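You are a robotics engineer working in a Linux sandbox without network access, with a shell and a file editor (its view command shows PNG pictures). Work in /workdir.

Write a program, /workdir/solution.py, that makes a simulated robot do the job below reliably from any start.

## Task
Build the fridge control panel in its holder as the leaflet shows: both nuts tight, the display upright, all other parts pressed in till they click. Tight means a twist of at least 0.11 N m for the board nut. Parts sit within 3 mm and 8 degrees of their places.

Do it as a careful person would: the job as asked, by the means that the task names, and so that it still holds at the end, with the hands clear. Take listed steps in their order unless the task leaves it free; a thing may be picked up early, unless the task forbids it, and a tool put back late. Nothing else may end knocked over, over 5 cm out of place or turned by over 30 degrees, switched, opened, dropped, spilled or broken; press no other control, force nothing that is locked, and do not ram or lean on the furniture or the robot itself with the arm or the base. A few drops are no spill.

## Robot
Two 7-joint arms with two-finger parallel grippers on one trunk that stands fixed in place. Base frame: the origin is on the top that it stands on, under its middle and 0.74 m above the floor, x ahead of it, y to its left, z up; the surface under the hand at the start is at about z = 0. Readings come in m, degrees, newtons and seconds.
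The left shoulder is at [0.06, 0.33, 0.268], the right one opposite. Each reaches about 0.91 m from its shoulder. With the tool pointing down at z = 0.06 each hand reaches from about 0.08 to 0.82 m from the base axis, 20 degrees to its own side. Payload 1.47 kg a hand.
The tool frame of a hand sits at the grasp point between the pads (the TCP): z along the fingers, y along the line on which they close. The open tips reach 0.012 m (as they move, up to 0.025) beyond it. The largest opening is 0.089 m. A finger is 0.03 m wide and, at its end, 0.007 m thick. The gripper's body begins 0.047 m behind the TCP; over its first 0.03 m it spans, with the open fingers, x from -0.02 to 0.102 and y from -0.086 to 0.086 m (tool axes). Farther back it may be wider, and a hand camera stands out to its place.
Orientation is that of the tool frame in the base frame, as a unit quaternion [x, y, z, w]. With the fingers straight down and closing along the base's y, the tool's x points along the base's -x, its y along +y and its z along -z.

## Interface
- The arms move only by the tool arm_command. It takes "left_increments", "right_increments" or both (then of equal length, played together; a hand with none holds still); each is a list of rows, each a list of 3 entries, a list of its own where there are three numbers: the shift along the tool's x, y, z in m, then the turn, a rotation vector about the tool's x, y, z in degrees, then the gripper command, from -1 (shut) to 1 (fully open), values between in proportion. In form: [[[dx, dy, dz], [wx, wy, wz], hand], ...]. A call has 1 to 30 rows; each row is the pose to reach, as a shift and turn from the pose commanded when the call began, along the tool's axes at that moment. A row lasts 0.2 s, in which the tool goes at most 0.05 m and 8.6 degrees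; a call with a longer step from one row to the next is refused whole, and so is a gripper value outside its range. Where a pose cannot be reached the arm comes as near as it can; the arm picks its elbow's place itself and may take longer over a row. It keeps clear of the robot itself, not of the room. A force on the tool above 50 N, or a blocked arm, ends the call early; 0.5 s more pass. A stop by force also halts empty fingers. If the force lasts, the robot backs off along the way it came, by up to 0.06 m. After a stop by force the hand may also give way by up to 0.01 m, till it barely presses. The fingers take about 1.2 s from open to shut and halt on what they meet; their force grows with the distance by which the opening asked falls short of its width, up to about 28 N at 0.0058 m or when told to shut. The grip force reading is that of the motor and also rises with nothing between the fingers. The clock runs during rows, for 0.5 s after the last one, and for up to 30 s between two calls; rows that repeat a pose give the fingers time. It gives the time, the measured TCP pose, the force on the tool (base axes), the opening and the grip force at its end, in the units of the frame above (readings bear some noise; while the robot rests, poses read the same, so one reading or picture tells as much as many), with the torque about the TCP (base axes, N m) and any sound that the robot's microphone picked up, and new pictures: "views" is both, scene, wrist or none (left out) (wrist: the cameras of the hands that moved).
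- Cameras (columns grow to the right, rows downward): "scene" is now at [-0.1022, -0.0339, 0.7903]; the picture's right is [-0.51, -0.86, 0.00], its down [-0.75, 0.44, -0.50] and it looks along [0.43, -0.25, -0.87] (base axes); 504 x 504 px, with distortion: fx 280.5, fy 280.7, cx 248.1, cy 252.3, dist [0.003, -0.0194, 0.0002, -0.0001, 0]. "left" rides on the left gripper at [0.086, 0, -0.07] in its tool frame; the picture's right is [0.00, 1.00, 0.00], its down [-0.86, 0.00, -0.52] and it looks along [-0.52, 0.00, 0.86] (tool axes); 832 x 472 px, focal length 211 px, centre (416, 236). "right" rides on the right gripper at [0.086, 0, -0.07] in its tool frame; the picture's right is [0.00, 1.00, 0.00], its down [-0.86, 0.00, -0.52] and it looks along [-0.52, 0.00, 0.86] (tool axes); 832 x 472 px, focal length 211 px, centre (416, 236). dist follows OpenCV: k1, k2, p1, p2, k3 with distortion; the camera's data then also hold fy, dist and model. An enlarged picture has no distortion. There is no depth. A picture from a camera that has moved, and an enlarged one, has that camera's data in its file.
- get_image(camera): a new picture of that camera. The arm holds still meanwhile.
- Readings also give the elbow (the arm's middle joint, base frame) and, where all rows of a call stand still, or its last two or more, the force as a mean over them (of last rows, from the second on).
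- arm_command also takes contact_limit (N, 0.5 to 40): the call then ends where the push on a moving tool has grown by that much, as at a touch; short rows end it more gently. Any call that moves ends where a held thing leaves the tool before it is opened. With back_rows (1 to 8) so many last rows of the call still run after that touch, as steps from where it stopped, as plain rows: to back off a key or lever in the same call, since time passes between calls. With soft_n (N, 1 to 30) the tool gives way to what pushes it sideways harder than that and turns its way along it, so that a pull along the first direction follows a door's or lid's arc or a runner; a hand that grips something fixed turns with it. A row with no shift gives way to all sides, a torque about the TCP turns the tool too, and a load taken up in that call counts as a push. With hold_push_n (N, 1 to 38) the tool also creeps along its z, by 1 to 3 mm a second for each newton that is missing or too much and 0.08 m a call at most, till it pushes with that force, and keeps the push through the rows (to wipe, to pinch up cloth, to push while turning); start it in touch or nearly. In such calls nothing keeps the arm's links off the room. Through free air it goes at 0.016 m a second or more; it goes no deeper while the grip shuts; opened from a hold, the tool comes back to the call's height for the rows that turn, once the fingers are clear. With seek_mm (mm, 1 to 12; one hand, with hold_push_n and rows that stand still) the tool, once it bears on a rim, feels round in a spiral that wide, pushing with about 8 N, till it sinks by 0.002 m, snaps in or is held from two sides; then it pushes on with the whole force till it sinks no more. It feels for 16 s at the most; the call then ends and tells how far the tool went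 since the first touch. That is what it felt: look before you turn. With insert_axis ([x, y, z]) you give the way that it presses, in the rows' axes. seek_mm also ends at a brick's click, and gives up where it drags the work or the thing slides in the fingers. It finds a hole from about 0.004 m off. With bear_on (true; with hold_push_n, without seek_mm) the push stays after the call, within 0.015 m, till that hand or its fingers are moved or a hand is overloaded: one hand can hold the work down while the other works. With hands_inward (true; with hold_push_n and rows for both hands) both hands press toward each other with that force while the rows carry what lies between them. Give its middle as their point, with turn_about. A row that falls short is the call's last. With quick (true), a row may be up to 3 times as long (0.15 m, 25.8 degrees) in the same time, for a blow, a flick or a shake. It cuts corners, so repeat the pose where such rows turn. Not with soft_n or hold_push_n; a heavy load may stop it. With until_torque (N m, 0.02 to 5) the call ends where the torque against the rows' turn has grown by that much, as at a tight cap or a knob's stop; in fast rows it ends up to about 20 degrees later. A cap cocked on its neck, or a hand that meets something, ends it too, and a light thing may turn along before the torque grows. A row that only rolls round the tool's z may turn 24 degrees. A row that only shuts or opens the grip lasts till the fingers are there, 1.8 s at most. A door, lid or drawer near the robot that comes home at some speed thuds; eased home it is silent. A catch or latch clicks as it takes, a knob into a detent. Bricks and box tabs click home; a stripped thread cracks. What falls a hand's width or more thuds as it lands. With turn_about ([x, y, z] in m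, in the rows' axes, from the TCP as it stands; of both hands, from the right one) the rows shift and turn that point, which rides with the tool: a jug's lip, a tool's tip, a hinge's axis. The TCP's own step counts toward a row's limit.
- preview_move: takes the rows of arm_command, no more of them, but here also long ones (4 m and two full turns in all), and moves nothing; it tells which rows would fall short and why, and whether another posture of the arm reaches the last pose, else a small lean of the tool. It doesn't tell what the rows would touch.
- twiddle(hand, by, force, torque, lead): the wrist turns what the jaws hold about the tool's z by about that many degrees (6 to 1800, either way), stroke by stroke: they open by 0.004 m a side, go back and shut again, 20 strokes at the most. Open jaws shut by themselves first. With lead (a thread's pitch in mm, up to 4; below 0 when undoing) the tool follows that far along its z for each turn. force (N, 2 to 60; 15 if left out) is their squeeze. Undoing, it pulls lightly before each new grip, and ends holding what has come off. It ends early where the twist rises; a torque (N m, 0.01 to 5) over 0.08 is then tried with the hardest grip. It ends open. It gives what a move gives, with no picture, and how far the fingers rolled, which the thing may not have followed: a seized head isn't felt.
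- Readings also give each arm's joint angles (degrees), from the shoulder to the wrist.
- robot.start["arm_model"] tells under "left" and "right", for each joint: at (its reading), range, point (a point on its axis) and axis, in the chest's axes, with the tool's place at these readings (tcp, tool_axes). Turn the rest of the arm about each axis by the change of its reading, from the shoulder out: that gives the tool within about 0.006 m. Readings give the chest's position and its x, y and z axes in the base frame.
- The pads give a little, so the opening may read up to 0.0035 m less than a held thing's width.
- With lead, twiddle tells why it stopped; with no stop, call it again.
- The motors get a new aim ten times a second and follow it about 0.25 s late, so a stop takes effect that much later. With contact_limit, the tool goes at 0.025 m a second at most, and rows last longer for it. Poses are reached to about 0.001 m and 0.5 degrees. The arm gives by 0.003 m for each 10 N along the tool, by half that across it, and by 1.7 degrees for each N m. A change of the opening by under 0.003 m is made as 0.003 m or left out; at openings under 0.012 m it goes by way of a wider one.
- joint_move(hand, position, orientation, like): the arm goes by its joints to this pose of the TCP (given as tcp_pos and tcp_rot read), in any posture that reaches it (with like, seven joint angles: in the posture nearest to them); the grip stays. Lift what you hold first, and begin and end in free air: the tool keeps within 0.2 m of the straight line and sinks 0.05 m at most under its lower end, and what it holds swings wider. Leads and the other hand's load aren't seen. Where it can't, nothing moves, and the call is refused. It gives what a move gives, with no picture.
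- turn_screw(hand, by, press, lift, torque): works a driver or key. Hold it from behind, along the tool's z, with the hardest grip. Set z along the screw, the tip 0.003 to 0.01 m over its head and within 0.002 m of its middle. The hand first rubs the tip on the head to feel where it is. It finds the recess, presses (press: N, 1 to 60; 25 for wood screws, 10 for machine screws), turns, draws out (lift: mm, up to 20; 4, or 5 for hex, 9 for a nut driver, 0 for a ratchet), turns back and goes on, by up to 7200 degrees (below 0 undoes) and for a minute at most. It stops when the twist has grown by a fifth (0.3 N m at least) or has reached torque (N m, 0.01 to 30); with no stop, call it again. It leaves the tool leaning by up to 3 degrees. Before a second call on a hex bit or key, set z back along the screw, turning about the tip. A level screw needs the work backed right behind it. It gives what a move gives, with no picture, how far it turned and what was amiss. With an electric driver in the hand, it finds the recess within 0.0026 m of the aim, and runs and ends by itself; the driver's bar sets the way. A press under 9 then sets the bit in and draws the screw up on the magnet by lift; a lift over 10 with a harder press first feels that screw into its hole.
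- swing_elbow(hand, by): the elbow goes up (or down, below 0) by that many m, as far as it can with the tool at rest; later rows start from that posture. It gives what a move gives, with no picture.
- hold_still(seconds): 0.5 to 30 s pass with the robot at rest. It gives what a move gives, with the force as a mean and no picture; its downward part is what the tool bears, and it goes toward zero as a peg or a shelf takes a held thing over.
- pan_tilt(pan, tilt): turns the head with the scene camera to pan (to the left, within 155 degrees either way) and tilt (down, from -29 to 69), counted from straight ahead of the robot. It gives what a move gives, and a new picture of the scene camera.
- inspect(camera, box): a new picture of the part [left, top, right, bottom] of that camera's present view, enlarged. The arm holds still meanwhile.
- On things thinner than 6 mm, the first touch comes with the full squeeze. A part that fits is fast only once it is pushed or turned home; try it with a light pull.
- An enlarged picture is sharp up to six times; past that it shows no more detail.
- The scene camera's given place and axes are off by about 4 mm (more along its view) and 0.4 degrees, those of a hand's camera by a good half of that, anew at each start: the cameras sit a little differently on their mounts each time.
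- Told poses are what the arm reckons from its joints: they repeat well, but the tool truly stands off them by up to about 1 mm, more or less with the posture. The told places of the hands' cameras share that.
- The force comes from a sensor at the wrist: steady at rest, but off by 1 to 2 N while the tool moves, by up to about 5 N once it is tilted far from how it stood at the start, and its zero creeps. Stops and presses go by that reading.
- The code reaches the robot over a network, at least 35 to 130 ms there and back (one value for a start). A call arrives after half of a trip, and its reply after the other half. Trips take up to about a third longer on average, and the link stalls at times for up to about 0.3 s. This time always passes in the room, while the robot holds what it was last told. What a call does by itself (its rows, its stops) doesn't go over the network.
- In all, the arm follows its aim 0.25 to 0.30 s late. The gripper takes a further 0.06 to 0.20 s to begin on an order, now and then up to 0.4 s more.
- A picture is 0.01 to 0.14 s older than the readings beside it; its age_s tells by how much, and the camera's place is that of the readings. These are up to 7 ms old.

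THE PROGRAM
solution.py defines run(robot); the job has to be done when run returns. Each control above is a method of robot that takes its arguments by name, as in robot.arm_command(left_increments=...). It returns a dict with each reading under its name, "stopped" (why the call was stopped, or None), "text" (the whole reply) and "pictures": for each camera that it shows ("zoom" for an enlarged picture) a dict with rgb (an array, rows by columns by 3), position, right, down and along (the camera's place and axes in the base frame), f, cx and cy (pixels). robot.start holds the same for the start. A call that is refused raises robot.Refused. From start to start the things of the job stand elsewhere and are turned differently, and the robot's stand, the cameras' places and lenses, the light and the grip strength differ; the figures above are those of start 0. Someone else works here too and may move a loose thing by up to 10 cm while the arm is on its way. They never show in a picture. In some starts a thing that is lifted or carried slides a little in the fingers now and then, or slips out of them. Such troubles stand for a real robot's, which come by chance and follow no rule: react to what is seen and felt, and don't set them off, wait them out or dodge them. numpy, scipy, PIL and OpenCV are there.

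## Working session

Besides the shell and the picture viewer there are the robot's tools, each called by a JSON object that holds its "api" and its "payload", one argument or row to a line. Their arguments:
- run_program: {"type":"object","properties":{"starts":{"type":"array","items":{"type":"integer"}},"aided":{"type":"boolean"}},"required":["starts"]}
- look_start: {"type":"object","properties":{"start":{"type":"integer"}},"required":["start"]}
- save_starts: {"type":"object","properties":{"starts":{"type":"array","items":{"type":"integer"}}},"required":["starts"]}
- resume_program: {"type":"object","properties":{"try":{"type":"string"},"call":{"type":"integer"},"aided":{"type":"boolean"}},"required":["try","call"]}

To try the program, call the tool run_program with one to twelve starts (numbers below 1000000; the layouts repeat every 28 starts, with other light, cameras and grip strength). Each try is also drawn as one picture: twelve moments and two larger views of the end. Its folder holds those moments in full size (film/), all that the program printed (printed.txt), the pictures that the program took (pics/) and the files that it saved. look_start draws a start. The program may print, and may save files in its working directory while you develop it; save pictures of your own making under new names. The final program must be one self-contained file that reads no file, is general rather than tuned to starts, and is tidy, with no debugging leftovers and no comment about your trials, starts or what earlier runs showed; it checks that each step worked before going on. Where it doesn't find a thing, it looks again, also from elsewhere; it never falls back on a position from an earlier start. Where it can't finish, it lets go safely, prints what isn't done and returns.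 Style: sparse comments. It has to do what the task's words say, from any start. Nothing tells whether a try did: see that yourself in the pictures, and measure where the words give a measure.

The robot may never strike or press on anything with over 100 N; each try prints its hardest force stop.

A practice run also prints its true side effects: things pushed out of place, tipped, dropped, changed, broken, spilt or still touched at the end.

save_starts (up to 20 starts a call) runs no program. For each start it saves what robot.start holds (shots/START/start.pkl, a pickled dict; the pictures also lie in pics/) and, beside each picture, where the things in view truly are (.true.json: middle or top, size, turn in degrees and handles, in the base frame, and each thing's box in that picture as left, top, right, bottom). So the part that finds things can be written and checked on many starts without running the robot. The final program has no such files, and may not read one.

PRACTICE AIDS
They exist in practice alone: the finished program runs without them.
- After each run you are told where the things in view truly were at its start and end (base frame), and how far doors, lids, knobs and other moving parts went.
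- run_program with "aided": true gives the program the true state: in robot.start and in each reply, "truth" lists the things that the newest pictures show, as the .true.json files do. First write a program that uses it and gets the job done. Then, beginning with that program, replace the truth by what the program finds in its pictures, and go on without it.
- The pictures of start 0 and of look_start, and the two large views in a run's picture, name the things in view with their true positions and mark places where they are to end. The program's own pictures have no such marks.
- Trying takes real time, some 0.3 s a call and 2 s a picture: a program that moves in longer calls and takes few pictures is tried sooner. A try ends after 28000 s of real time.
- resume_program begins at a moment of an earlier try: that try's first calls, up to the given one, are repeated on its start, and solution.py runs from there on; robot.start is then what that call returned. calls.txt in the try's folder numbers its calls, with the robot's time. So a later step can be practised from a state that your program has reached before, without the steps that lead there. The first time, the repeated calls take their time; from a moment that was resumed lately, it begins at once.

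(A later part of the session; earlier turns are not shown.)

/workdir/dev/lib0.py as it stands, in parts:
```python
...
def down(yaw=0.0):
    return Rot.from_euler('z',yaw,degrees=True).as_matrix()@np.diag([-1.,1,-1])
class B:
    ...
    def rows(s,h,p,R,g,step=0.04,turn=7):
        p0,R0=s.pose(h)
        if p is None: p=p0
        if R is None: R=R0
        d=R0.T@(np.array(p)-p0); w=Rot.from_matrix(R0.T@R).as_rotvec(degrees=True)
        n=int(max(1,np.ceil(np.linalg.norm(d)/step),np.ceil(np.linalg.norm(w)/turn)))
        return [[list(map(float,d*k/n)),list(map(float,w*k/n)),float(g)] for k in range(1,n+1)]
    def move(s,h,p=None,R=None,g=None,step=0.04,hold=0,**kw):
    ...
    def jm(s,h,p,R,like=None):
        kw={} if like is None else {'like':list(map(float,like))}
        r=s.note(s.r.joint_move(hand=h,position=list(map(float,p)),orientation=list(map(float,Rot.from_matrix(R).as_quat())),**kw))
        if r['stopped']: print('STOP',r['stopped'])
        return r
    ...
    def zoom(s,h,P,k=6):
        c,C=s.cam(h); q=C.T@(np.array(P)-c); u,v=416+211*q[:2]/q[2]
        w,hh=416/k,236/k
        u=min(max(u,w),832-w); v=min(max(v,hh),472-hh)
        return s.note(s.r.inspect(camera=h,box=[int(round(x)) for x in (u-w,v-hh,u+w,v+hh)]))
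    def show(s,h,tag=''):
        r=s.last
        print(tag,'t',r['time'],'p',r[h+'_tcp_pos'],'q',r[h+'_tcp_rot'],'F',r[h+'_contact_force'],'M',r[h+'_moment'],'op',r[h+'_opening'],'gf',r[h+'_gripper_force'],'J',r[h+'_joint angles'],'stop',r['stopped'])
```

```bash
cd /workdir; head -c 2500 runs/004_start0/printed.txt; ls runs/004_start0/pics/*.png; cat > dev/sheet.py <<'E'
import sys
from PIL import Image, ImageDraw
import numpy as np
def sheet(files,out,cols=2,scale=1.0,rot=False,gain=True):
    ims=[]
    for f in files:
        im=Image.open(f).convert('RGB')
        if rot: im=im.rotate(180)
        if gain:
            a=np.asarray(im).astype(float); a=255*(a/255)**0.7; im=Image.fromarray(a.clip(0,255).astype('uint8'))
        im=im.resize((int(im.width*scale),int(im.height*scale)),Image.LANCZOS)
        ImageDraw.Draw(im).text((4,4),'/'.join(f.split('/')[-3::2]),fill='yellow'); ims.append(im)
    w=max(i.width for i in ims); h=max(i.height for i in ims)
    S=Image.new('RGB',(w*cols,h*((len(ims)+cols-1)//cols)))
    for k,i in enumerate(ims): S.paste(i,(k%cols*w,k//cols*h))
    S.save(out)
if __name__=='__main__':
    a=sys.argv[1:]; rot='-r' in a; a=[x for x in a if x!='-r']
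    sheet(a[3:],a[0],int(a[1]),float(a[2]),rot)
E
cd runs/004_start0/pics; python3 ../../../dev/sheet.py /workdir/pics/a.png 2 1 -r $(ls *zoom.png | tail -6)
```

```text
<class 'list'> [{'name': 'circuit board', 'centre': [0.225, -0.229, 0.025], 'size': [0.3, 0.042, 0.026], 'yaw': -88.0, 'tilt': 0, 'foot_top_z': [0.012, 0.038]}, {'name': 'board nut', 'centre': [0.251, 0.008, 0.006], 'size': [0.02, 0.019, 0.011], 'yaw': 31.0, 'tilt': 0, 'foot_top_z': [0.0, 0.011]}, {'name': 'fuse',
 t 4.3 p [0.4194, -0.29, 0.2503] q [0.002, 1.0, -0.002, 0.0] F [0.2, 0.4, 0.6] M [-0.06, 0.04, 0.0] op 0.0887 gf 0.1 J [-54.3, -36.7, 49.9, 133.2, 28.2, 74.4, 161.2] stop None
 t 5.7 p [0.4209, -0.2891, 0.1404] q [-0.003, 1.0, 0.003, 0.0] F [-0.2, -0.1, 0.1] M [0.0, -0.04, 0.01] op 0.0887 gf 0.0 J [-57.7, -28.1, 62.5, 144.8, 31.6, 53.5, 161.3] stop None
relay t 7.9 p [0.4882, -0.0546, 0.0784] q [0.002, 1.0, 0.0, -0.002] F [-0.1, -0.2, 0.3] M [0.01, 0.0, 0.0] op 0.0887 gf 0.0 J [-83.2, -52.3, 104.6, 114.1, 58.1, 64.6, 175.3] stop None
fuse t 9.4 p [0.3926, -0.1078, 0.08] q [0.001, 1.0, -0.001, 0.003] F [0.5, 0.0, -0.1] M [0.0, 0.08, 0.01] op 0.0887 gf 0.0 J [-59.2, -47.2, 90.8, 138.0, 58.5, 58.8, 172.1] stop None
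orange key cap t 10.5 p [0.391, -0.1729, 0.0803] q [-0.001, 1.0, 0.001, -0.001] F [0.0, 0.3, 0.0] M [-0.06, 0.0, 0.01] op 0.0887 gf 0.1 J [-59.7, -44.9, 85.3, 144.7, 57.2, 57.1, 163.6] stop None
panel cover t 12.0 p [0.4702, -0.2654, 0.0803] q [-0.001, 1.0, 0.001, -0.002] F [0.0, 0.1, 0.5] M [-0.03, -0.02, 0.0] op 0.0887 gf 0.1 J [-88.3, -41.1, 94.9, 135.2, 53.1, 55.2, 150.6] stop None
plate t 13.8 p [0.3344, -0.1291, 0.0784] q [0.0, 1.0, -0.002, 0.004] F [0.3, 0.0, 0.0] M [0.0, 0.04, 0.01] op 0.0887 gf 0.1 J [-42.8, -48.6, 81.5, 149.7, 59.7, 58.6, 172.9] stop None
plate t 15.3 p [0.3352, -0.2653, 0.0802] q [-0.002, 1.0, 0.002, -0.004] F [0.1, 0.1, 0.4] M [-0.02, 0.02, 0.0] op 0.0887 gf 0.0 J [-48.8, -46.0, 68.6, 160.7, 54.4, 55.9, 153.0] stop None
plate t 16.9 p [0.3342, -0.4003, 0.0808] q [0.004, 1.0, 0.0, 0.003] F [-0.2, 0.0, 0.2] M [-0.02, -0.03, 0.0] op 0.0887 gf 0.0 J [-68.3, -37.0, 60.8, 162.4, 45.6, 47.5, 132.7] stop None
board t 20.0 p [0.2847, -0.1204, 0.0794] q [-0.001, 1.0, -0.003, 0.0] F [-0.1, 0.0, 0.2] M [0.0, -0.02, 0.0] op 0.0887 gf 0.2 J [-31.3, -60.0, 77.6, 154.7, 65.4, 68.1, 175.5] stop None
board t 21.9 p [0.2852, -0.1843, 0.0795] q [-0.001, 1.0, 0.003, -0.002] F [0.0, 0.2, 0.4] M [-0.02, 0.0, 0.0] op 0.0887 gf 0.1 J [-31.5, -60.4, 71.4, 162.4, 63.6, 67.5, 166.5] stop None
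board t 23.5 p [0.2845, -0.2464, 0.0796] q [-0.001, 1.0, -0.001, 0.0] F [0.0, 0.4, 0.2] M [-0.06, 0.0, 0.01] op 0.0887 gf 0.1 J [-22.9, -46.1, 53.8runs/004_start0/pics/000_left.png
runs/004_start0/pics/000_right.png
runs/004_start0/pics/000_scene.png
runs/004_start0/pics/003_right.png
runs/004_start0/pics/006_right.png
runs/004_start0/pics/008_zoom.png
runs/004_start0/pics/010_zoom.png
runs/004_start0/pics/012_zoom.png
runs/004_start0/pics/015_zoom.png
runs/004_start0/pics/017_zoom.png
runs/004_start0/pics/019_zoom.png
runs/004_start0/pics/021_zoom.png
runs/004_start0/pics/024_zoom.png
runs/004_start0/pics/026_zoom.png
runs/004_start0/pics/028_zoom.png
runs/004_start0/pics/032_zoom.png
runs/004_start0/pics/035_zoom.png
runs/004_start0/pics/037_zoom.png
runs/004_start0/pics/041_right.png
runs/004_start0/pics/042_zoom.png
runs/004_start0/pics/043_zoom.png
runs/004_start0/pics/044_zoom.png
runs/004_start0/pics/045_zoom.png
runs/004_start0/pics/046_zoom.png
runs/004_start0/pics/047_zoom.png
```

View /workdir/pics/a.png

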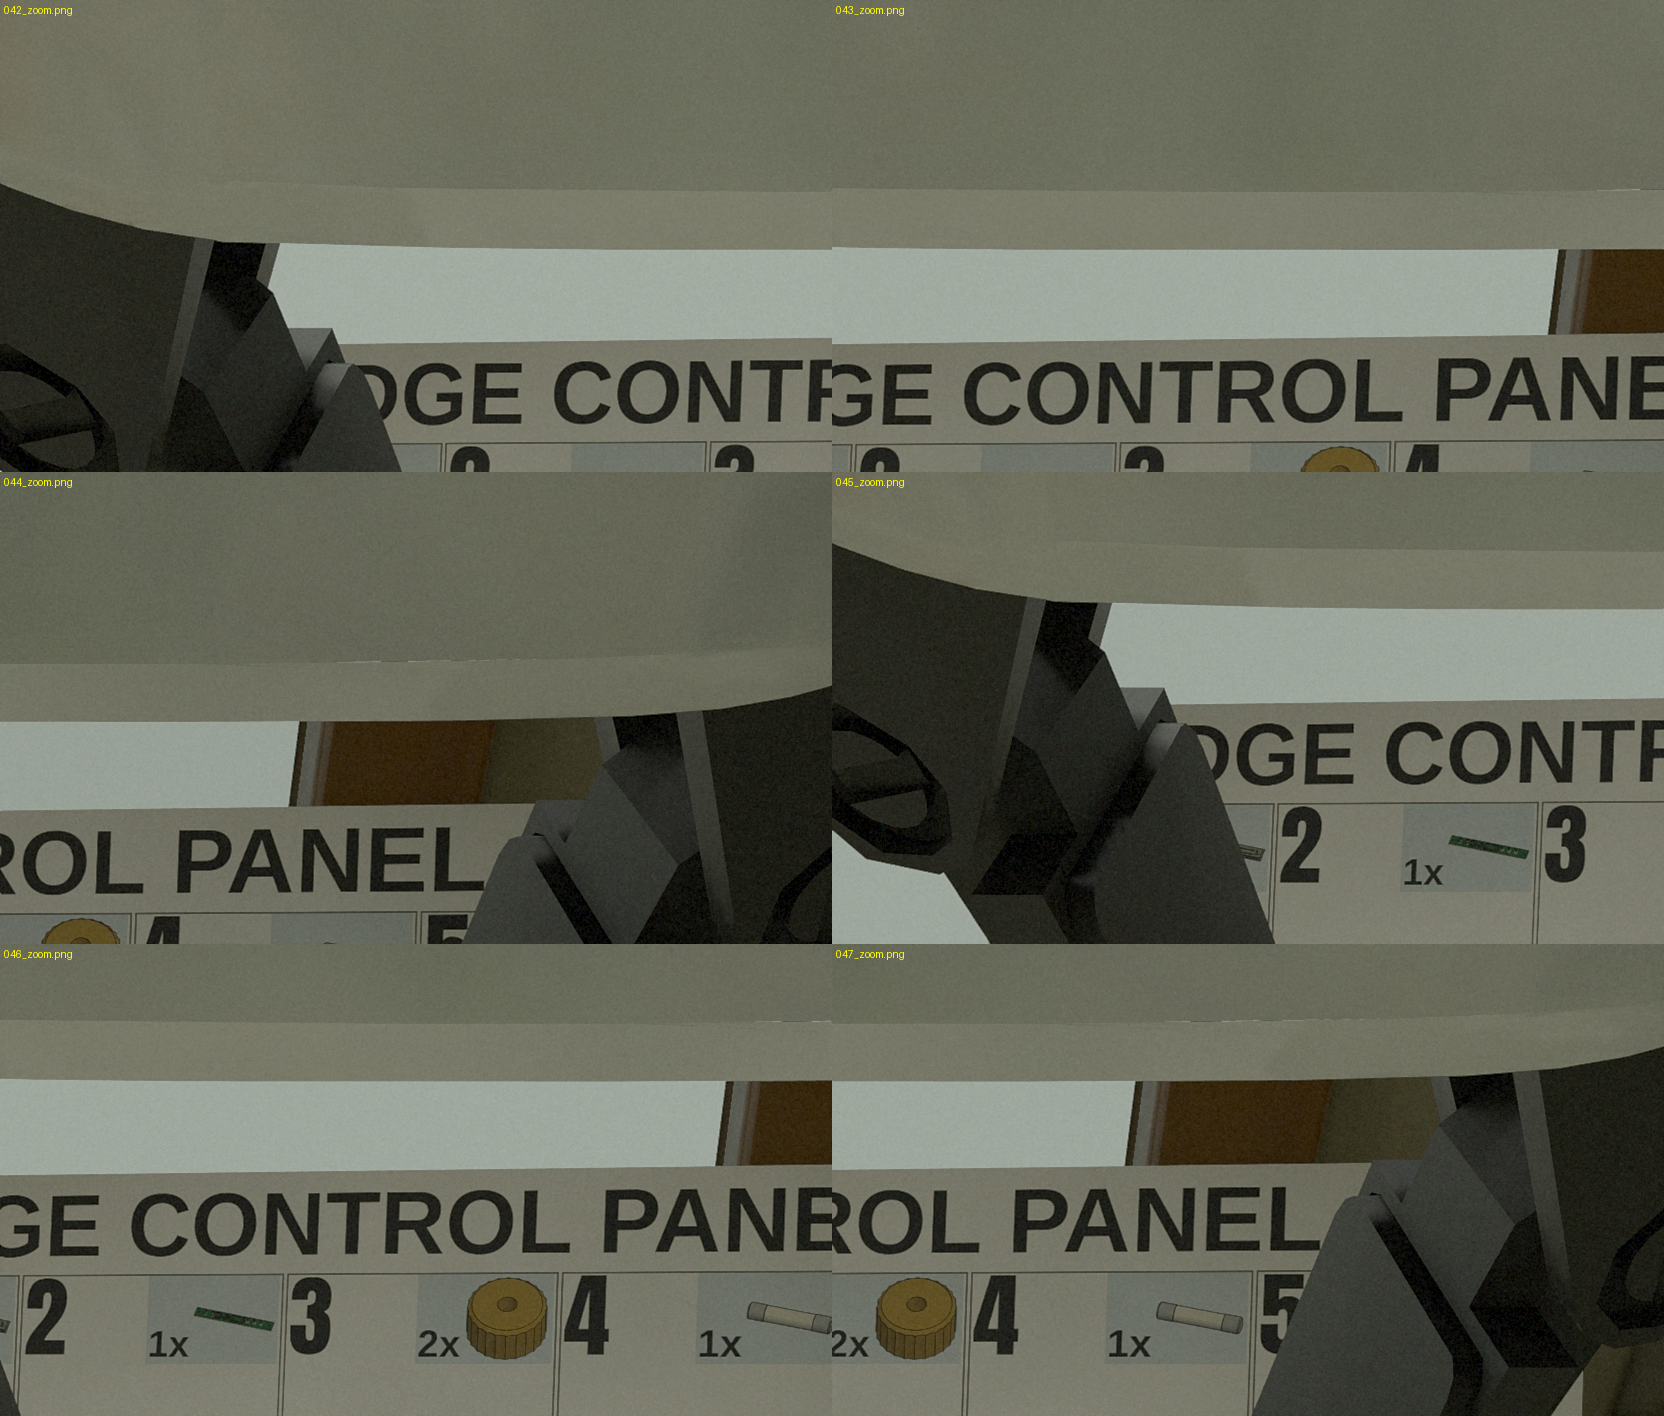

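```bash
cd /workdir; sed -i 's|u,v=416+211\*q\[:2\]/q\[2\]|u,v=np.array([416,236])+211*q[:2]/q[2]|' dev/lib0.py; cat >> dev/lib0.py <<'E'
class Kin:
    def __init__(s,start,h):
        m=start['arm_model'][h]; C=np.array(start['chest axes']).T; c=np.array(start['chest position'])
        s.q0=np.radians(m['at']); s.lim=np.radians(m['range'])
        s.pt=np.array(m['point'])@C.T+c; s.ax=np.array(m['axis'])@C.T; s.ax/=np.linalg.norm(s.ax,axis=1)[:,None]
        s.tcp=C@np.array(m['tcp'])+c; s.R=Rot.from_matrix(C@np.array(m['tool_axes']).T).as_matrix()
    def fk(s,q):
        R=np.eye(3); t=np.zeros(3); P=[];A=[]
        Rs=Rot.from_rotvec(s.ax*(q-s.q0)[:,None]).as_matrix()
        for p,a,Ri in zip(s.pt,s.ax,Rs):
            P.append(R@p+t); A.append(R@a)
            t=t+R@(p-Ri@p); R=R@Ri
        return R@s.tcp+t,R@s.R,np.array(P),np.array(A)
    def ik(s,p,R,q=None):
        best=None
        sg=s.ax[0][2]
        az=np.arctan2(p[1]-s.pt[0][1],p[0]-s.pt[0][0])*sg
        for q7 in (0,-2,2):
            q=np.array([az,0,0,2.3,0,0.8,q7])
            for it in range(60):
                x,Rx,P,A=s.fk(q)
                e=np.r_[p-x,Rot.from_matrix(R@Rx.T).as_rotvec()*0.3]
                J=np.vstack([np.cross(A,x-P).T,A.T*0.3])
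                Ji=J.T@np.linalg.inv(J@J.T+1e-5*np.eye(6))
                pull=np.zeros(7); pull[2]=-q[2]*0.5; pull[4]=-q[4]*0.5
                d=Ji@e+(np.eye(7)-Ji@J)@pull
                q=q+d*min(1,0.4/np.abs(d).max())
                q[6]=(q[6]+np.pi)%(2*np.pi)-np.pi
                q=np.clip(q,s.lim[:,0],s.lim[:,1])
                if np.abs(d).max()<1e-4: break
            err=np.linalg.norm(e)
            if best is None or err<best[0]: best=err,q
            if err<5e-4: break
        return np.degrees(best[1]),best[0]
def go(b,h,p,R):
    if not hasattr(b,'kin'): b.kin={k:Kin(b.r.start,k) for k in ('left','right')}
    q,e=b.kin[h].ik(np.array(p,float),R)
    try:
        return b.jm(h,p,R,q)
    except b.r.Refused as x:
        print('REFUSED',p,q,e,x)
E
cat > dev/e1.py <<'E'
def run(robot):
    b=B(robot)
    T=lambda n: np.array(b.truth[n]['centre'])
    b.move('left',[0.35,0.25,0.3],down(0))
    h='right'
    b.move(h,[0.40,-0.29,0.25],down(0))
    go(b,h,[0.45,-0.29,0.2],down(0)); b.show(h)
    for P in [(0.66,-0.18,0.17),(0.66,-0.29,0.17),(0.66,-0.40,0.17),(0.6,-0.18,0.07),(0.6,-0.29,0.07),(0.6,-0.40,0.07)]:
        b.zoom(h,P,4.5)
    go(b,h,[0.40,-0.2,0.2],down(90)); b.show(h)
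    for n in ['relay','fuse','orange key cap','panel cover']:
        P=T(n)
        b.move(h,[P[0],P[1]-0.01,0.08],down(90)); b.show(h,n)
        b.zoom(h,P,4 if n!='panel cover' else 1.3)
    go(b,h,[0.35,-0.2,0.15],down(180)); b.show(h)
    for y in (-0.13,-0.265,-0.40):
        P=np.array([0.315,y,0.02])
        b.move(h,[P[0]-0.02,P[1],0.08],down(180)); b.show(h,'plate')
        b.zoom(h,P,2.5)
    for y in (-0.33,-0.2,-0.12):
        P=np.array([0.225,y,0.02])
        r=b.move(h,[P[0]+0.02,P[1],0.08],down(180)); b.show(h,'board')
        b.zoom(h,P,2.5)
    print(r['text'])
    P=np.array([0.251,0.008,0.006])
    b.move(h,[P[0]+0.0,P[1],0.06],down(180)); b.show(h,'nut'); b.zoom(h,P,4)
    b.move(h,[0.2,-0.1,0.12],down(180))
    r=b.move(h,[0.15,-0.15,0.08],down(170)); b.zoom(h,T('number display'),6); b.show(h);print(r['text'][-600:])
    print(robot.preview_move(right_increments=b.rows(h,[0.105,-0.206,0.03],down(170),1))['text'])
    b.move(h,[0.3,-0.2,0.12],down(180))
    b.move(h,[0.24,-0.46,0.08],down(180)); b.zoom(h,T('buzzer'),6); b.show(h)
    print(robot.preview_move(right_increments=b.rows(h,[0.16,-0.40,0.03],down(170),1))['text'])
E
cat dev/lib0.py dev/e1.py > solution.py
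```

```text
(no output)
```

{"api": "run_program", "payload": {
  "starts": [0],
  "aided": true
}}

```text
start 0: the program ran to its end; ended at 46 s after 41 calls; force stops 0; side effects: none; picture: runs/005_start0/film.png
truly, at the start (base frame, m): circuit board middle [0.225, -0.229, 0.025], turned -88.0 degrees; board nut middle [0.251, 0.008, 0.006], turned 31.0 degrees; fuse middle [0.403, -0.107, 0.015], turned -92.0 degrees; relay middle [0.498, -0.054, 0.009], turned 173.0 degrees; buzzer middle [0.199, -0.499, 0.009], turned 5.0 degrees; number display middle [0.105, -0.206, 0.009], turned -161.0 degrees; panel cover middle [0.48, -0.265, 0.017], turned -90.0 degrees; orange key cap middle [0.4, -0.173, 0.008], turned 173.0 degrees; blue key cap middle [0.118, -0.267, 0.008], turned 13.0 degrees; green key cap middle [0.414, -0.303, 0.008], turned -34.0 degrees; fuse rest middle [0.404, -0.107, 0.007], turned -92.0 degrees; dishcloth middle [0.391, 0.124, 0.016], its own corners [[0.37, 0.105, 0.001], [0.388, 0.019, 0.009], [0.335, 0.132, 0.035], [0.481, 0.217, 0.001]], 32% lying open; leaflet middle [0.637, -0.286, 0.133], turned -94.0 degrees; panel back plate middle [0.315, -0.265, 0.026], turned -90.0 degrees; board rest middle [0.225, -0.229, 0.006], turned -88.0 degrees; scouring block middle [0.265, 0.246, 0.039], turned 0.0 degrees
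truly, at the end (base frame, m): circuit board middle [0.225, -0.229, 0.025], turned -88.0 degrees; board nut middle [0.251, 0.008, 0.006], turned 31.0 degrees; board nut middle [0.142, -0.468, 0.006], turned -73.0 degrees; fuse middle [0.403, -0.107, 0.015], turned -92.0 degrees; relay middle [0.498, -0.054, 0.009], turned 173.0 degrees; buzzer middle [0.199, -0.499, 0.009], turned 5.0 degrees; number display middle [0.105, -0.206, 0.009], turned -161.0 degrees; panel cover middle [0.48, -0.265, 0.017], turned -90.0 degrees; orange key cap middle [0.4, -0.173, 0.008], turned 173.0 degrees; blue key cap middle [0.118, -0.267, 0.008], turned 13.0 degrees; green key cap middle [0.414, -0.303, 0.008], turned -34.0 degrees; panel back plate middle [0.315, -0.265, 0.026], turned -90.0 degrees; board rest middle [0.225, -0.229, 0.006], turned -88.0 degrees; scouring block middle [0.265, 0.246, 0.039], turned 0.0 degrees; mist bottle middle [0.265, 0.317, 0.056], turned -90.0 degrees; dishcloth middle [0.391, 0.124, 0.016], its own corners [[0.37, 0.105, 0.001], [0.388, 0.019, 0.009], [0.335, 0.132, 0.035], [0.481, 0.217, 0.001]], 32% lying open
.5, -23.2, -23.3, 165.6, -14.4, 36.9, 58.9] stop None
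time: 37.2
left_tcp_pos: [0.3501, 0.2499, 0.2997]
left_tcp_rot: [0.0, 1.0, 0.0, 0.0]
left_contact_force: [0.0, 0.0, -0.3]
left_moment: [0.0, 0.0, 0.01]
left_opening: 0.0887
left_gripper_force: 0.0
left_joint angles: [31.5, -36.2, -12.0, 136.4, -7.2, 79.2, -157.0]
left_elbow: [-0.047, 0.4082, 0.535]
right_tcp_pos: [0.2453, -0.1203, 0.0807]
right_tcp_rot: [1.0, -0.003, -0.003, -0.003]
right_contact_force: [0.3, 0.2, -0.1]
right_moment: [-0.03, 0.03, 0.0]
right_opening: 0.0887
right_gripper_force: 0.0
right_joint angles: [68.5, -23.2, -23.3, 165.6, -14.4, 36.9, 58.9]
right_elbow: [0.053, -0.404, 0.5558]
right joints allow a turn about the tool's z of: [170.0, -270.0]
chest position: [-0.0, 0.0, 0.2679]
chest axes: [[1.0, 0.0, 0.0], [0.0, 1.0, 0.0], [0.0, 0.0, 1.0]]
head pan, tilt: [-30.4, 60.2]
nut t 38.8 p [0.2511, 0.0078, 0.0595] q [1.0, 0.001, 0.0, 0.003] F [0.2, 0.1, 0.1] M [-0.01, 0.02, 0.01] op 0.0887 gf 0.1 J [78.4, 3.2, -17.7, 145.4, 1.5, 31.8, 59.5] stop None
 t 41.5 p [0.1488, -0.1498, 0.0801] q [0.996, -0.09, 0.0, 0.001] F [-0.2, 0.0, -0.1] M [0.01, -0.02, -0.01] op 0.0887 gf 0.0 J [70.5, -46.6, -10.5, 180.0, -10.5, 46.7, 80.8] stop None
oint angles: [31.5, -36.2, -12.1, 136.4, -7.2, 79.3, -157.0]
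left_elbow: [-0.0461, 0.4079, 0.5349]
right_tcp_pos: [0.1488, -0.1498, 0.0801]
right_tcp_rot: [0.996, -0.09, 0.0, 0.001]
right_contact_force: [-0.2, 0.0, -0.1]
right_moment: [0.01, -0.02, -0.01]
right_opening: 0.0887
right_gripper_force: 0.0
right_joint angles: [70.5, -46.6, -10.5, 180.0, -10.5, 46.7, 80.8]
right_elbow: [0.01, -0.5002, 0.507]
right joints allow a turn about the tool's z of: [120.0, -300.0]
chest position: [-0.0, 0.0, 0.2679]
chest axes: [[1.0, 0.0, 0.0], [0.0, 1.0, 0.0], [0.0, 0.0, 1.0]]
head pan, tilt: [-30.4, 60.2]
right hand would fall short: row 2, 3 (row 2: joint 4 at its end (1 is at the shoulder); short by 0.016 m and 0.0 degrees; no clear posture reaches the last pose from here; it does with the tool turned by [-15.0, 3.0, 0.0] degrees about the base axes)
 t 45.4 p [0.2384, -0.4597, 0.0794] q [1.0, 0.001, 0.0, -0.001] F [0.1, 0.3, 0.4] M [-0.05, 0.01, 0.0] op 0.0887 gf 0.0 J [11.1, -60.2, -60.0, 172.2, -56.4, 64.2, 3.5] stop None
right hand would fall short: row 2, 3 (row 2: joint 4 at its end (1 is at the shoulder); short by 0.02 m and 2.0 degrees; no clear posture reaches the last pose from here; it does with the tool turned by [15.0, -3.0, 0.0] degrees about the base axes)
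```

```bash
cd /workdir/runs/005_start0/pics; ls *zoom.png | tr '\n' ' '; python3 ../../../dev/sheet.py /workdir/pics/a.png 3 0.8 -r $(ls *zoom.png | head -6);  python3 ../../../dev/sheet.py /workdir/pics/b.png 3 0.8 $(ls *zoom.png | tail -n +7 | head -4) $(ls *zoom.png | tail -3); python3 ../../../dev/sheet.py /workdir/pics/c.png 2 1 $(ls *zoom.png | tail -n +11 | head -6)
```

```text
005_zoom.png 006_zoom.png 007_zoom.png 008_zoom.png 009_zoom.png 010_zoom.png 014_zoom.png 016_zoom.png 019_zoom.png 021_zoom.png 025_zoom.png 027_zoom.png 029_zoom.png 031_zoom.png 034_zoom.png 036_zoom.png 038_zoom.png 042_zoom.png 046_zoom.png 
```

View /workdir/pics/a.png

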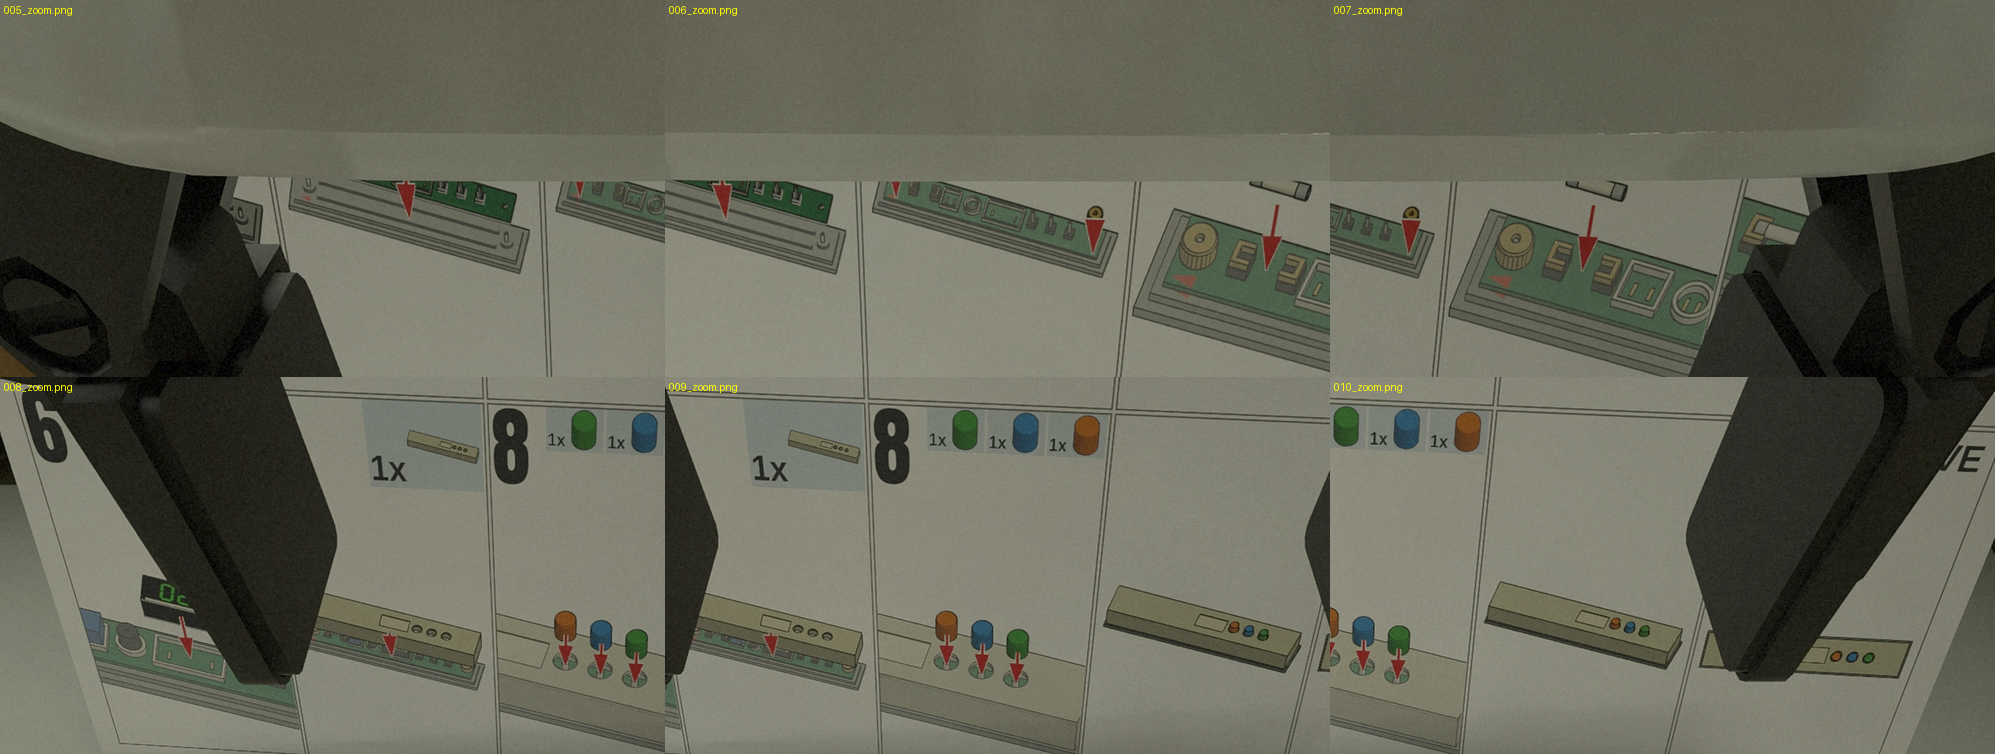

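View /workdir/pics/b.png

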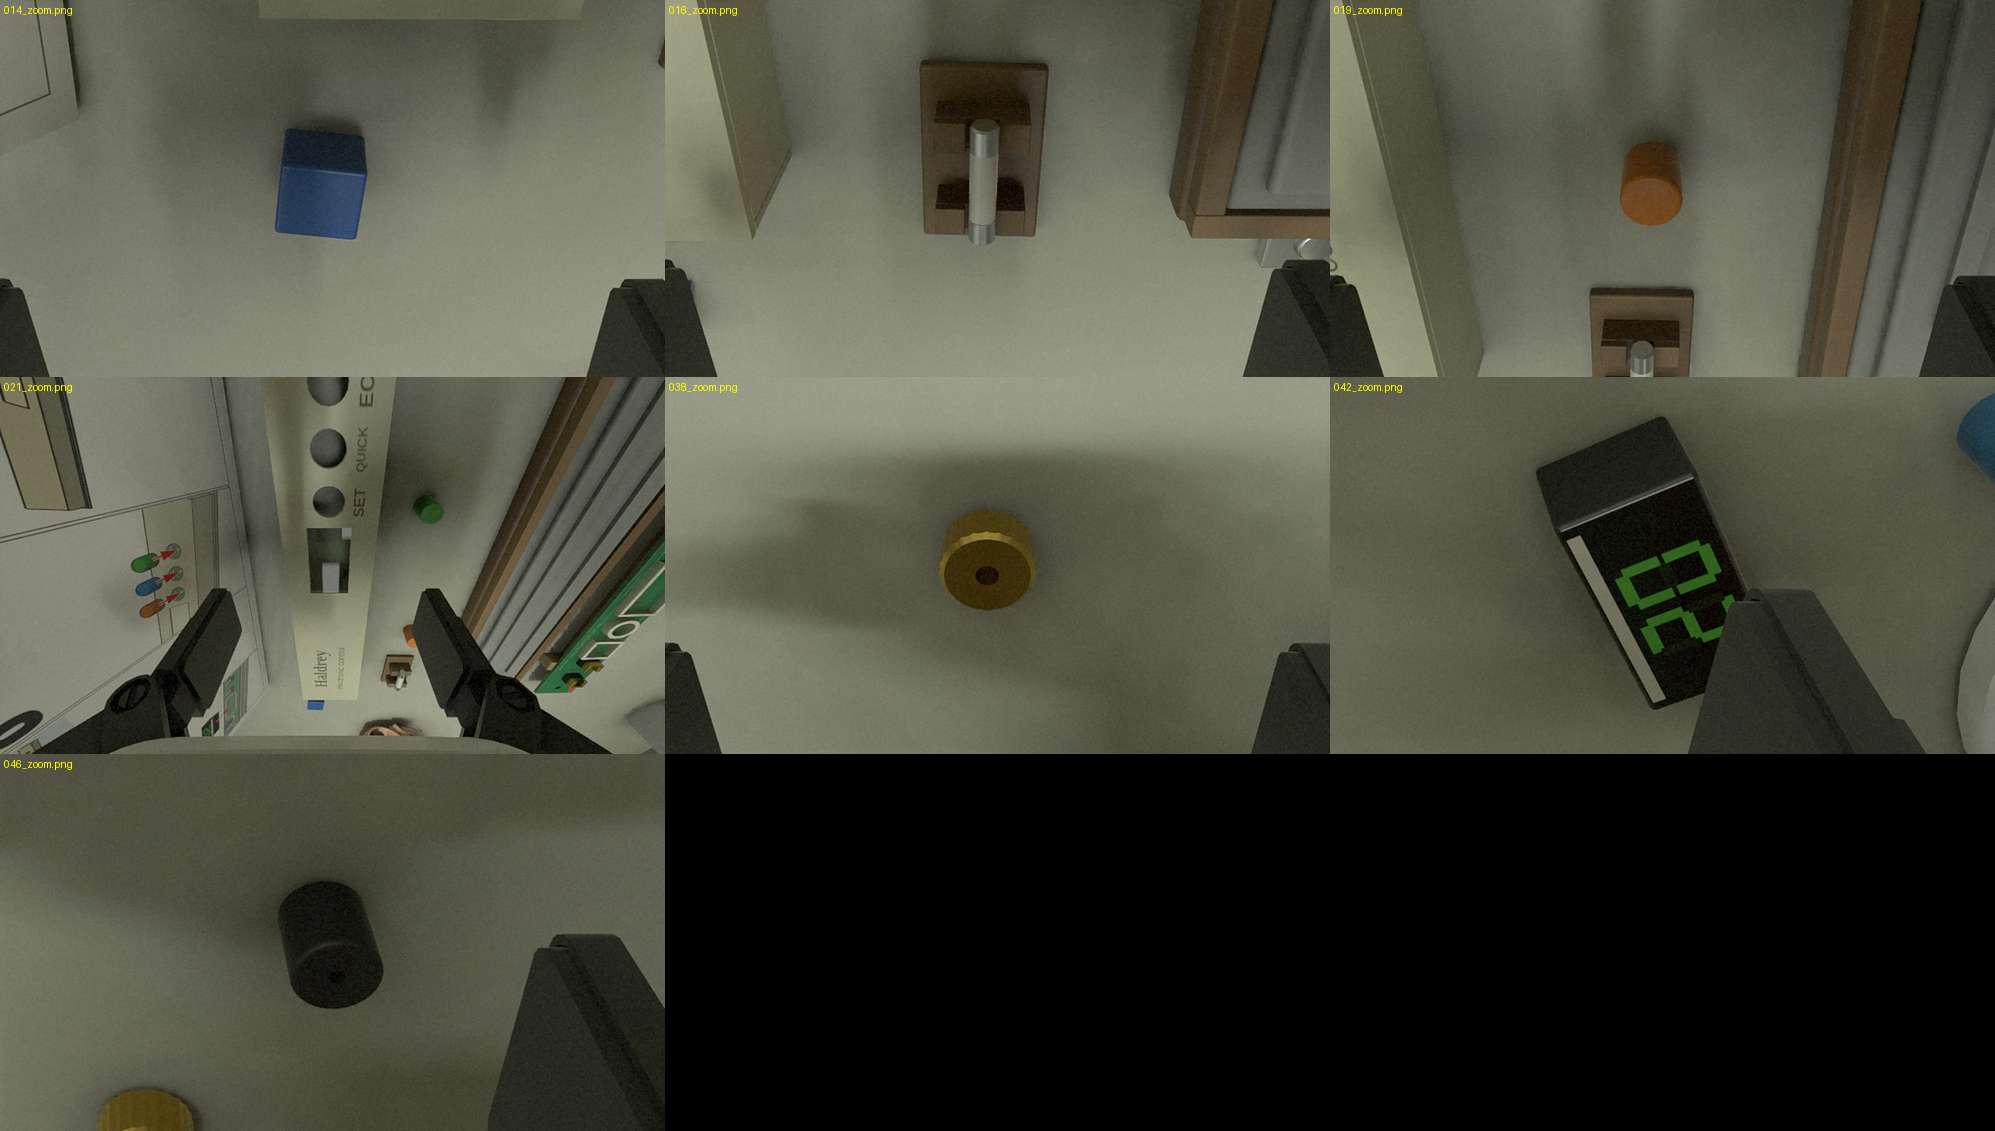

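View /workdir/pics/c.png

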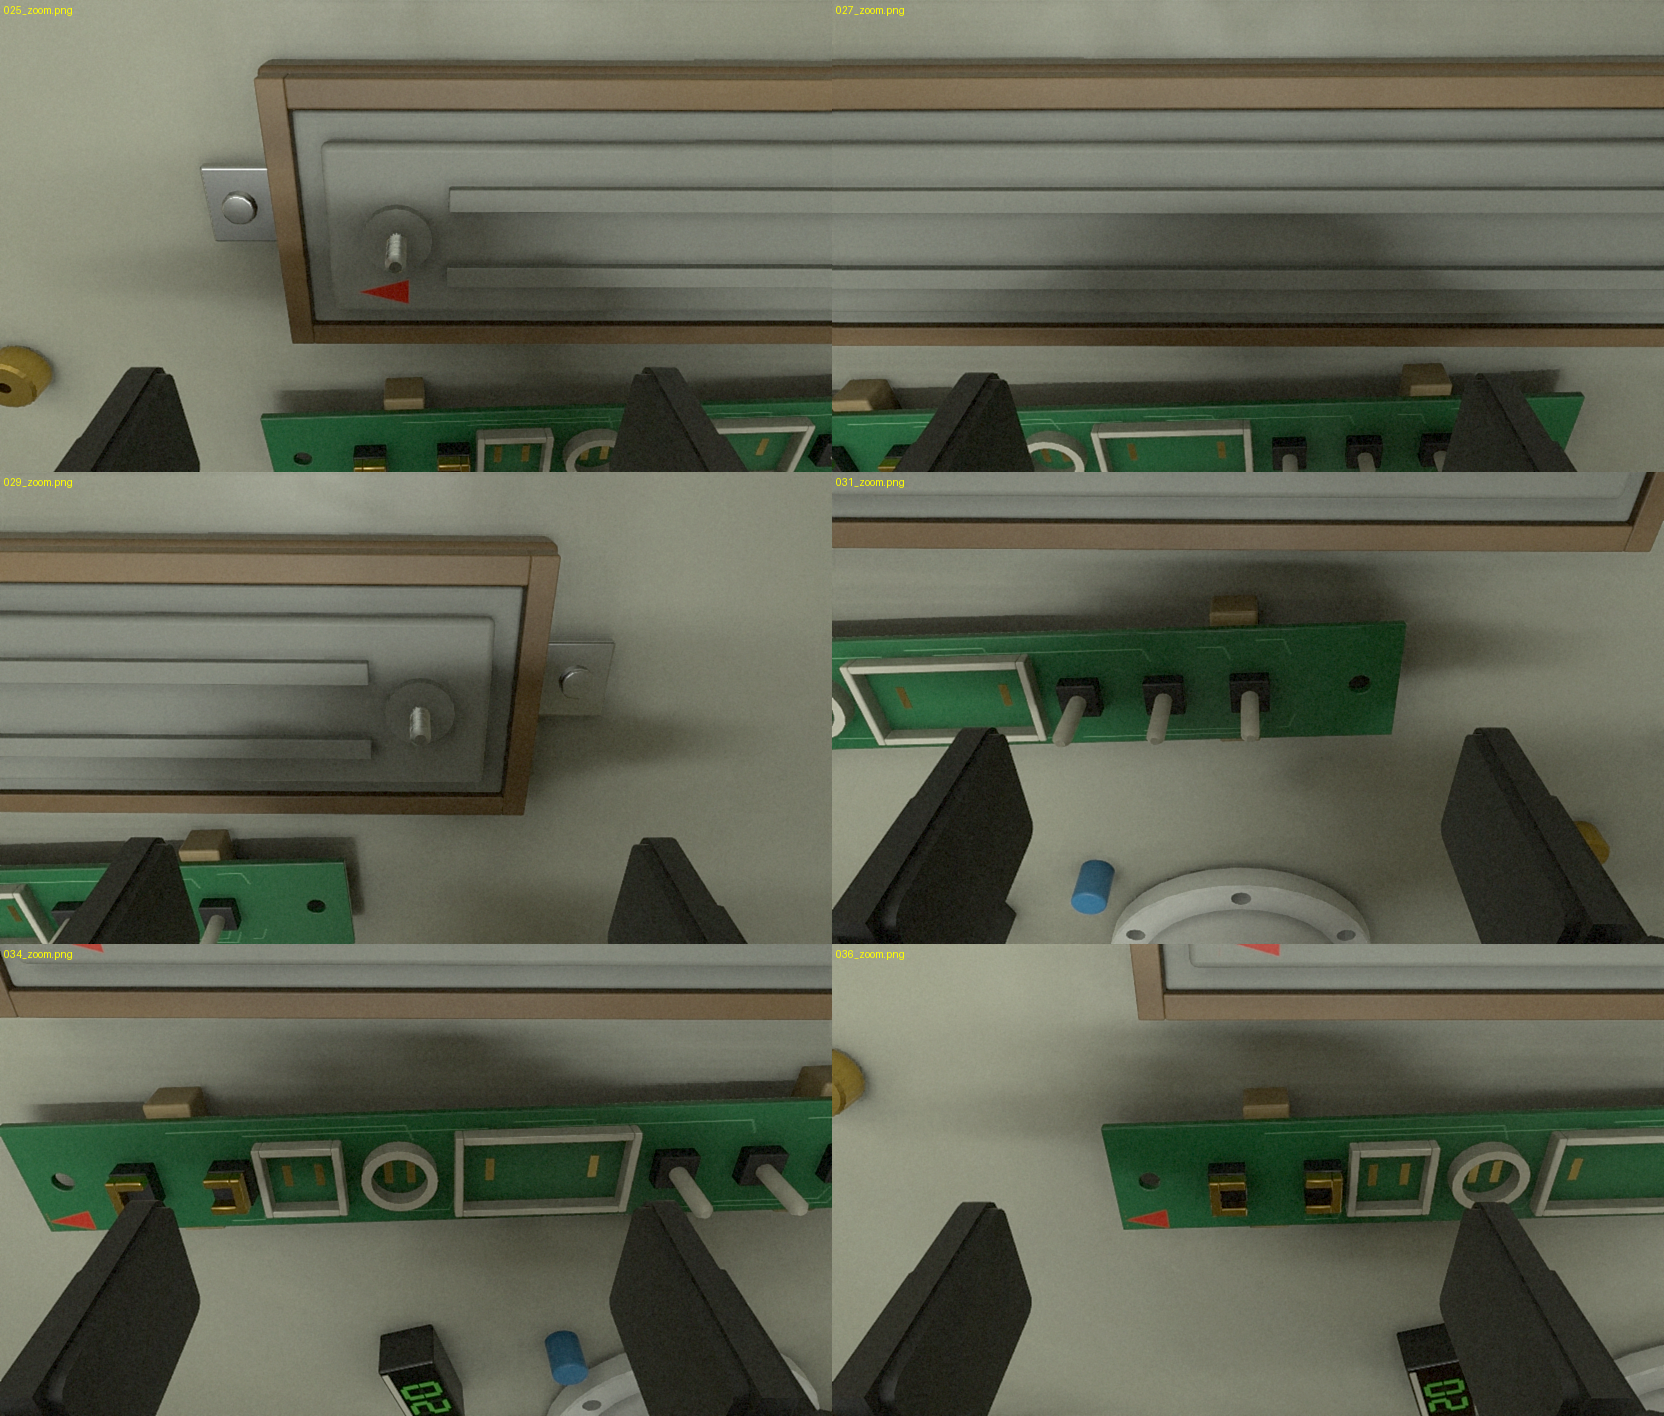

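```bash
cd /workdir
cat > dev/rect.py <<'E'
import json,cv2,numpy as np
from PIL import Image
def load(f):
    j=json.load(open(f.replace('.png','.json'))); j={k:(np.array(v) if isinstance(v,list) else v) for k,v in j.items()}
    j['rgb']=np.asarray(Image.open(f).convert('RGB')); return j
def proj(p,P):
    d=np.asarray(P)-p['position']; z=d@p['along']
    return np.stack([p['cx']+p['f']*(d@p['right'])/z,p['cy']+p['f']*(d@p['down'])/z],-1)
def rect(p,c,yaw,z,u0,u1,v0,v1,s=6000,grid=True):
    a=np.radians(yaw); eu=np.array([np.cos(a),np.sin(a),0]); ev=np.array([-np.sin(a),np.cos(a),0])
    U,V=np.meshgrid(np.arange(u0,u1,1/s),np.arange(v1,v0,-1/s))
    P=np.array([c[0],c[1],z])+U[...,None]*eu+V[...,None]*ev
    m=proj(p,P).astype(np.float32)-0.5
    im=cv2.remap(p['rgb'],m[...,0],m[...,1],cv2.INTER_CUBIC)
    im=(255*(im/255.)**0.7).astype(np.uint8)
    if grid:
        for k in range(int(np.ceil(u0*100)),int(u1*100)+1):
            x=int(round((k/100-u0)*s)); cv2.line(im,(x,0),(x,12),(255,255,0),1); cv2.putText(im,str(k*10),(x+2,22),0,0.4,(255,255,0))
            for j in range(int(np.ceil(v0*100)),int(v1*100)+1):
                y=int(round((v1-j/100)*s)); cv2.circle(im,(x,y),1,(255,0,255),-1)
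    return im
E
python3 - <<'E'
import sys; sys.path.insert(0,'dev')
from rect import *
d='runs/005_start0/pics/'
ims=[rect(load(d+n+'_zoom.png'),(0.225,-0.229),-88,0.014,-0.16,0.16,-0.03,0.03) for n in ('036','034','031')]
a=rect(load(d+'025_zoom.png'),(0.315,-0.265),-90,0.02,-0.2,0.,-0.05,0.05,4800); b=rect(load(d+'029_zoom.png'),(0.315,-0.265),-90,0.02,0,0.2,-0.05,0.05,4800)
ims.append(np.hstack([a,b])[:,:ims[0].shape[1]])
Image.fromarray(np.vstack([i[:,:1920] for i in ims])).save('pics/a.png')
E
```

```text
(no output)
```

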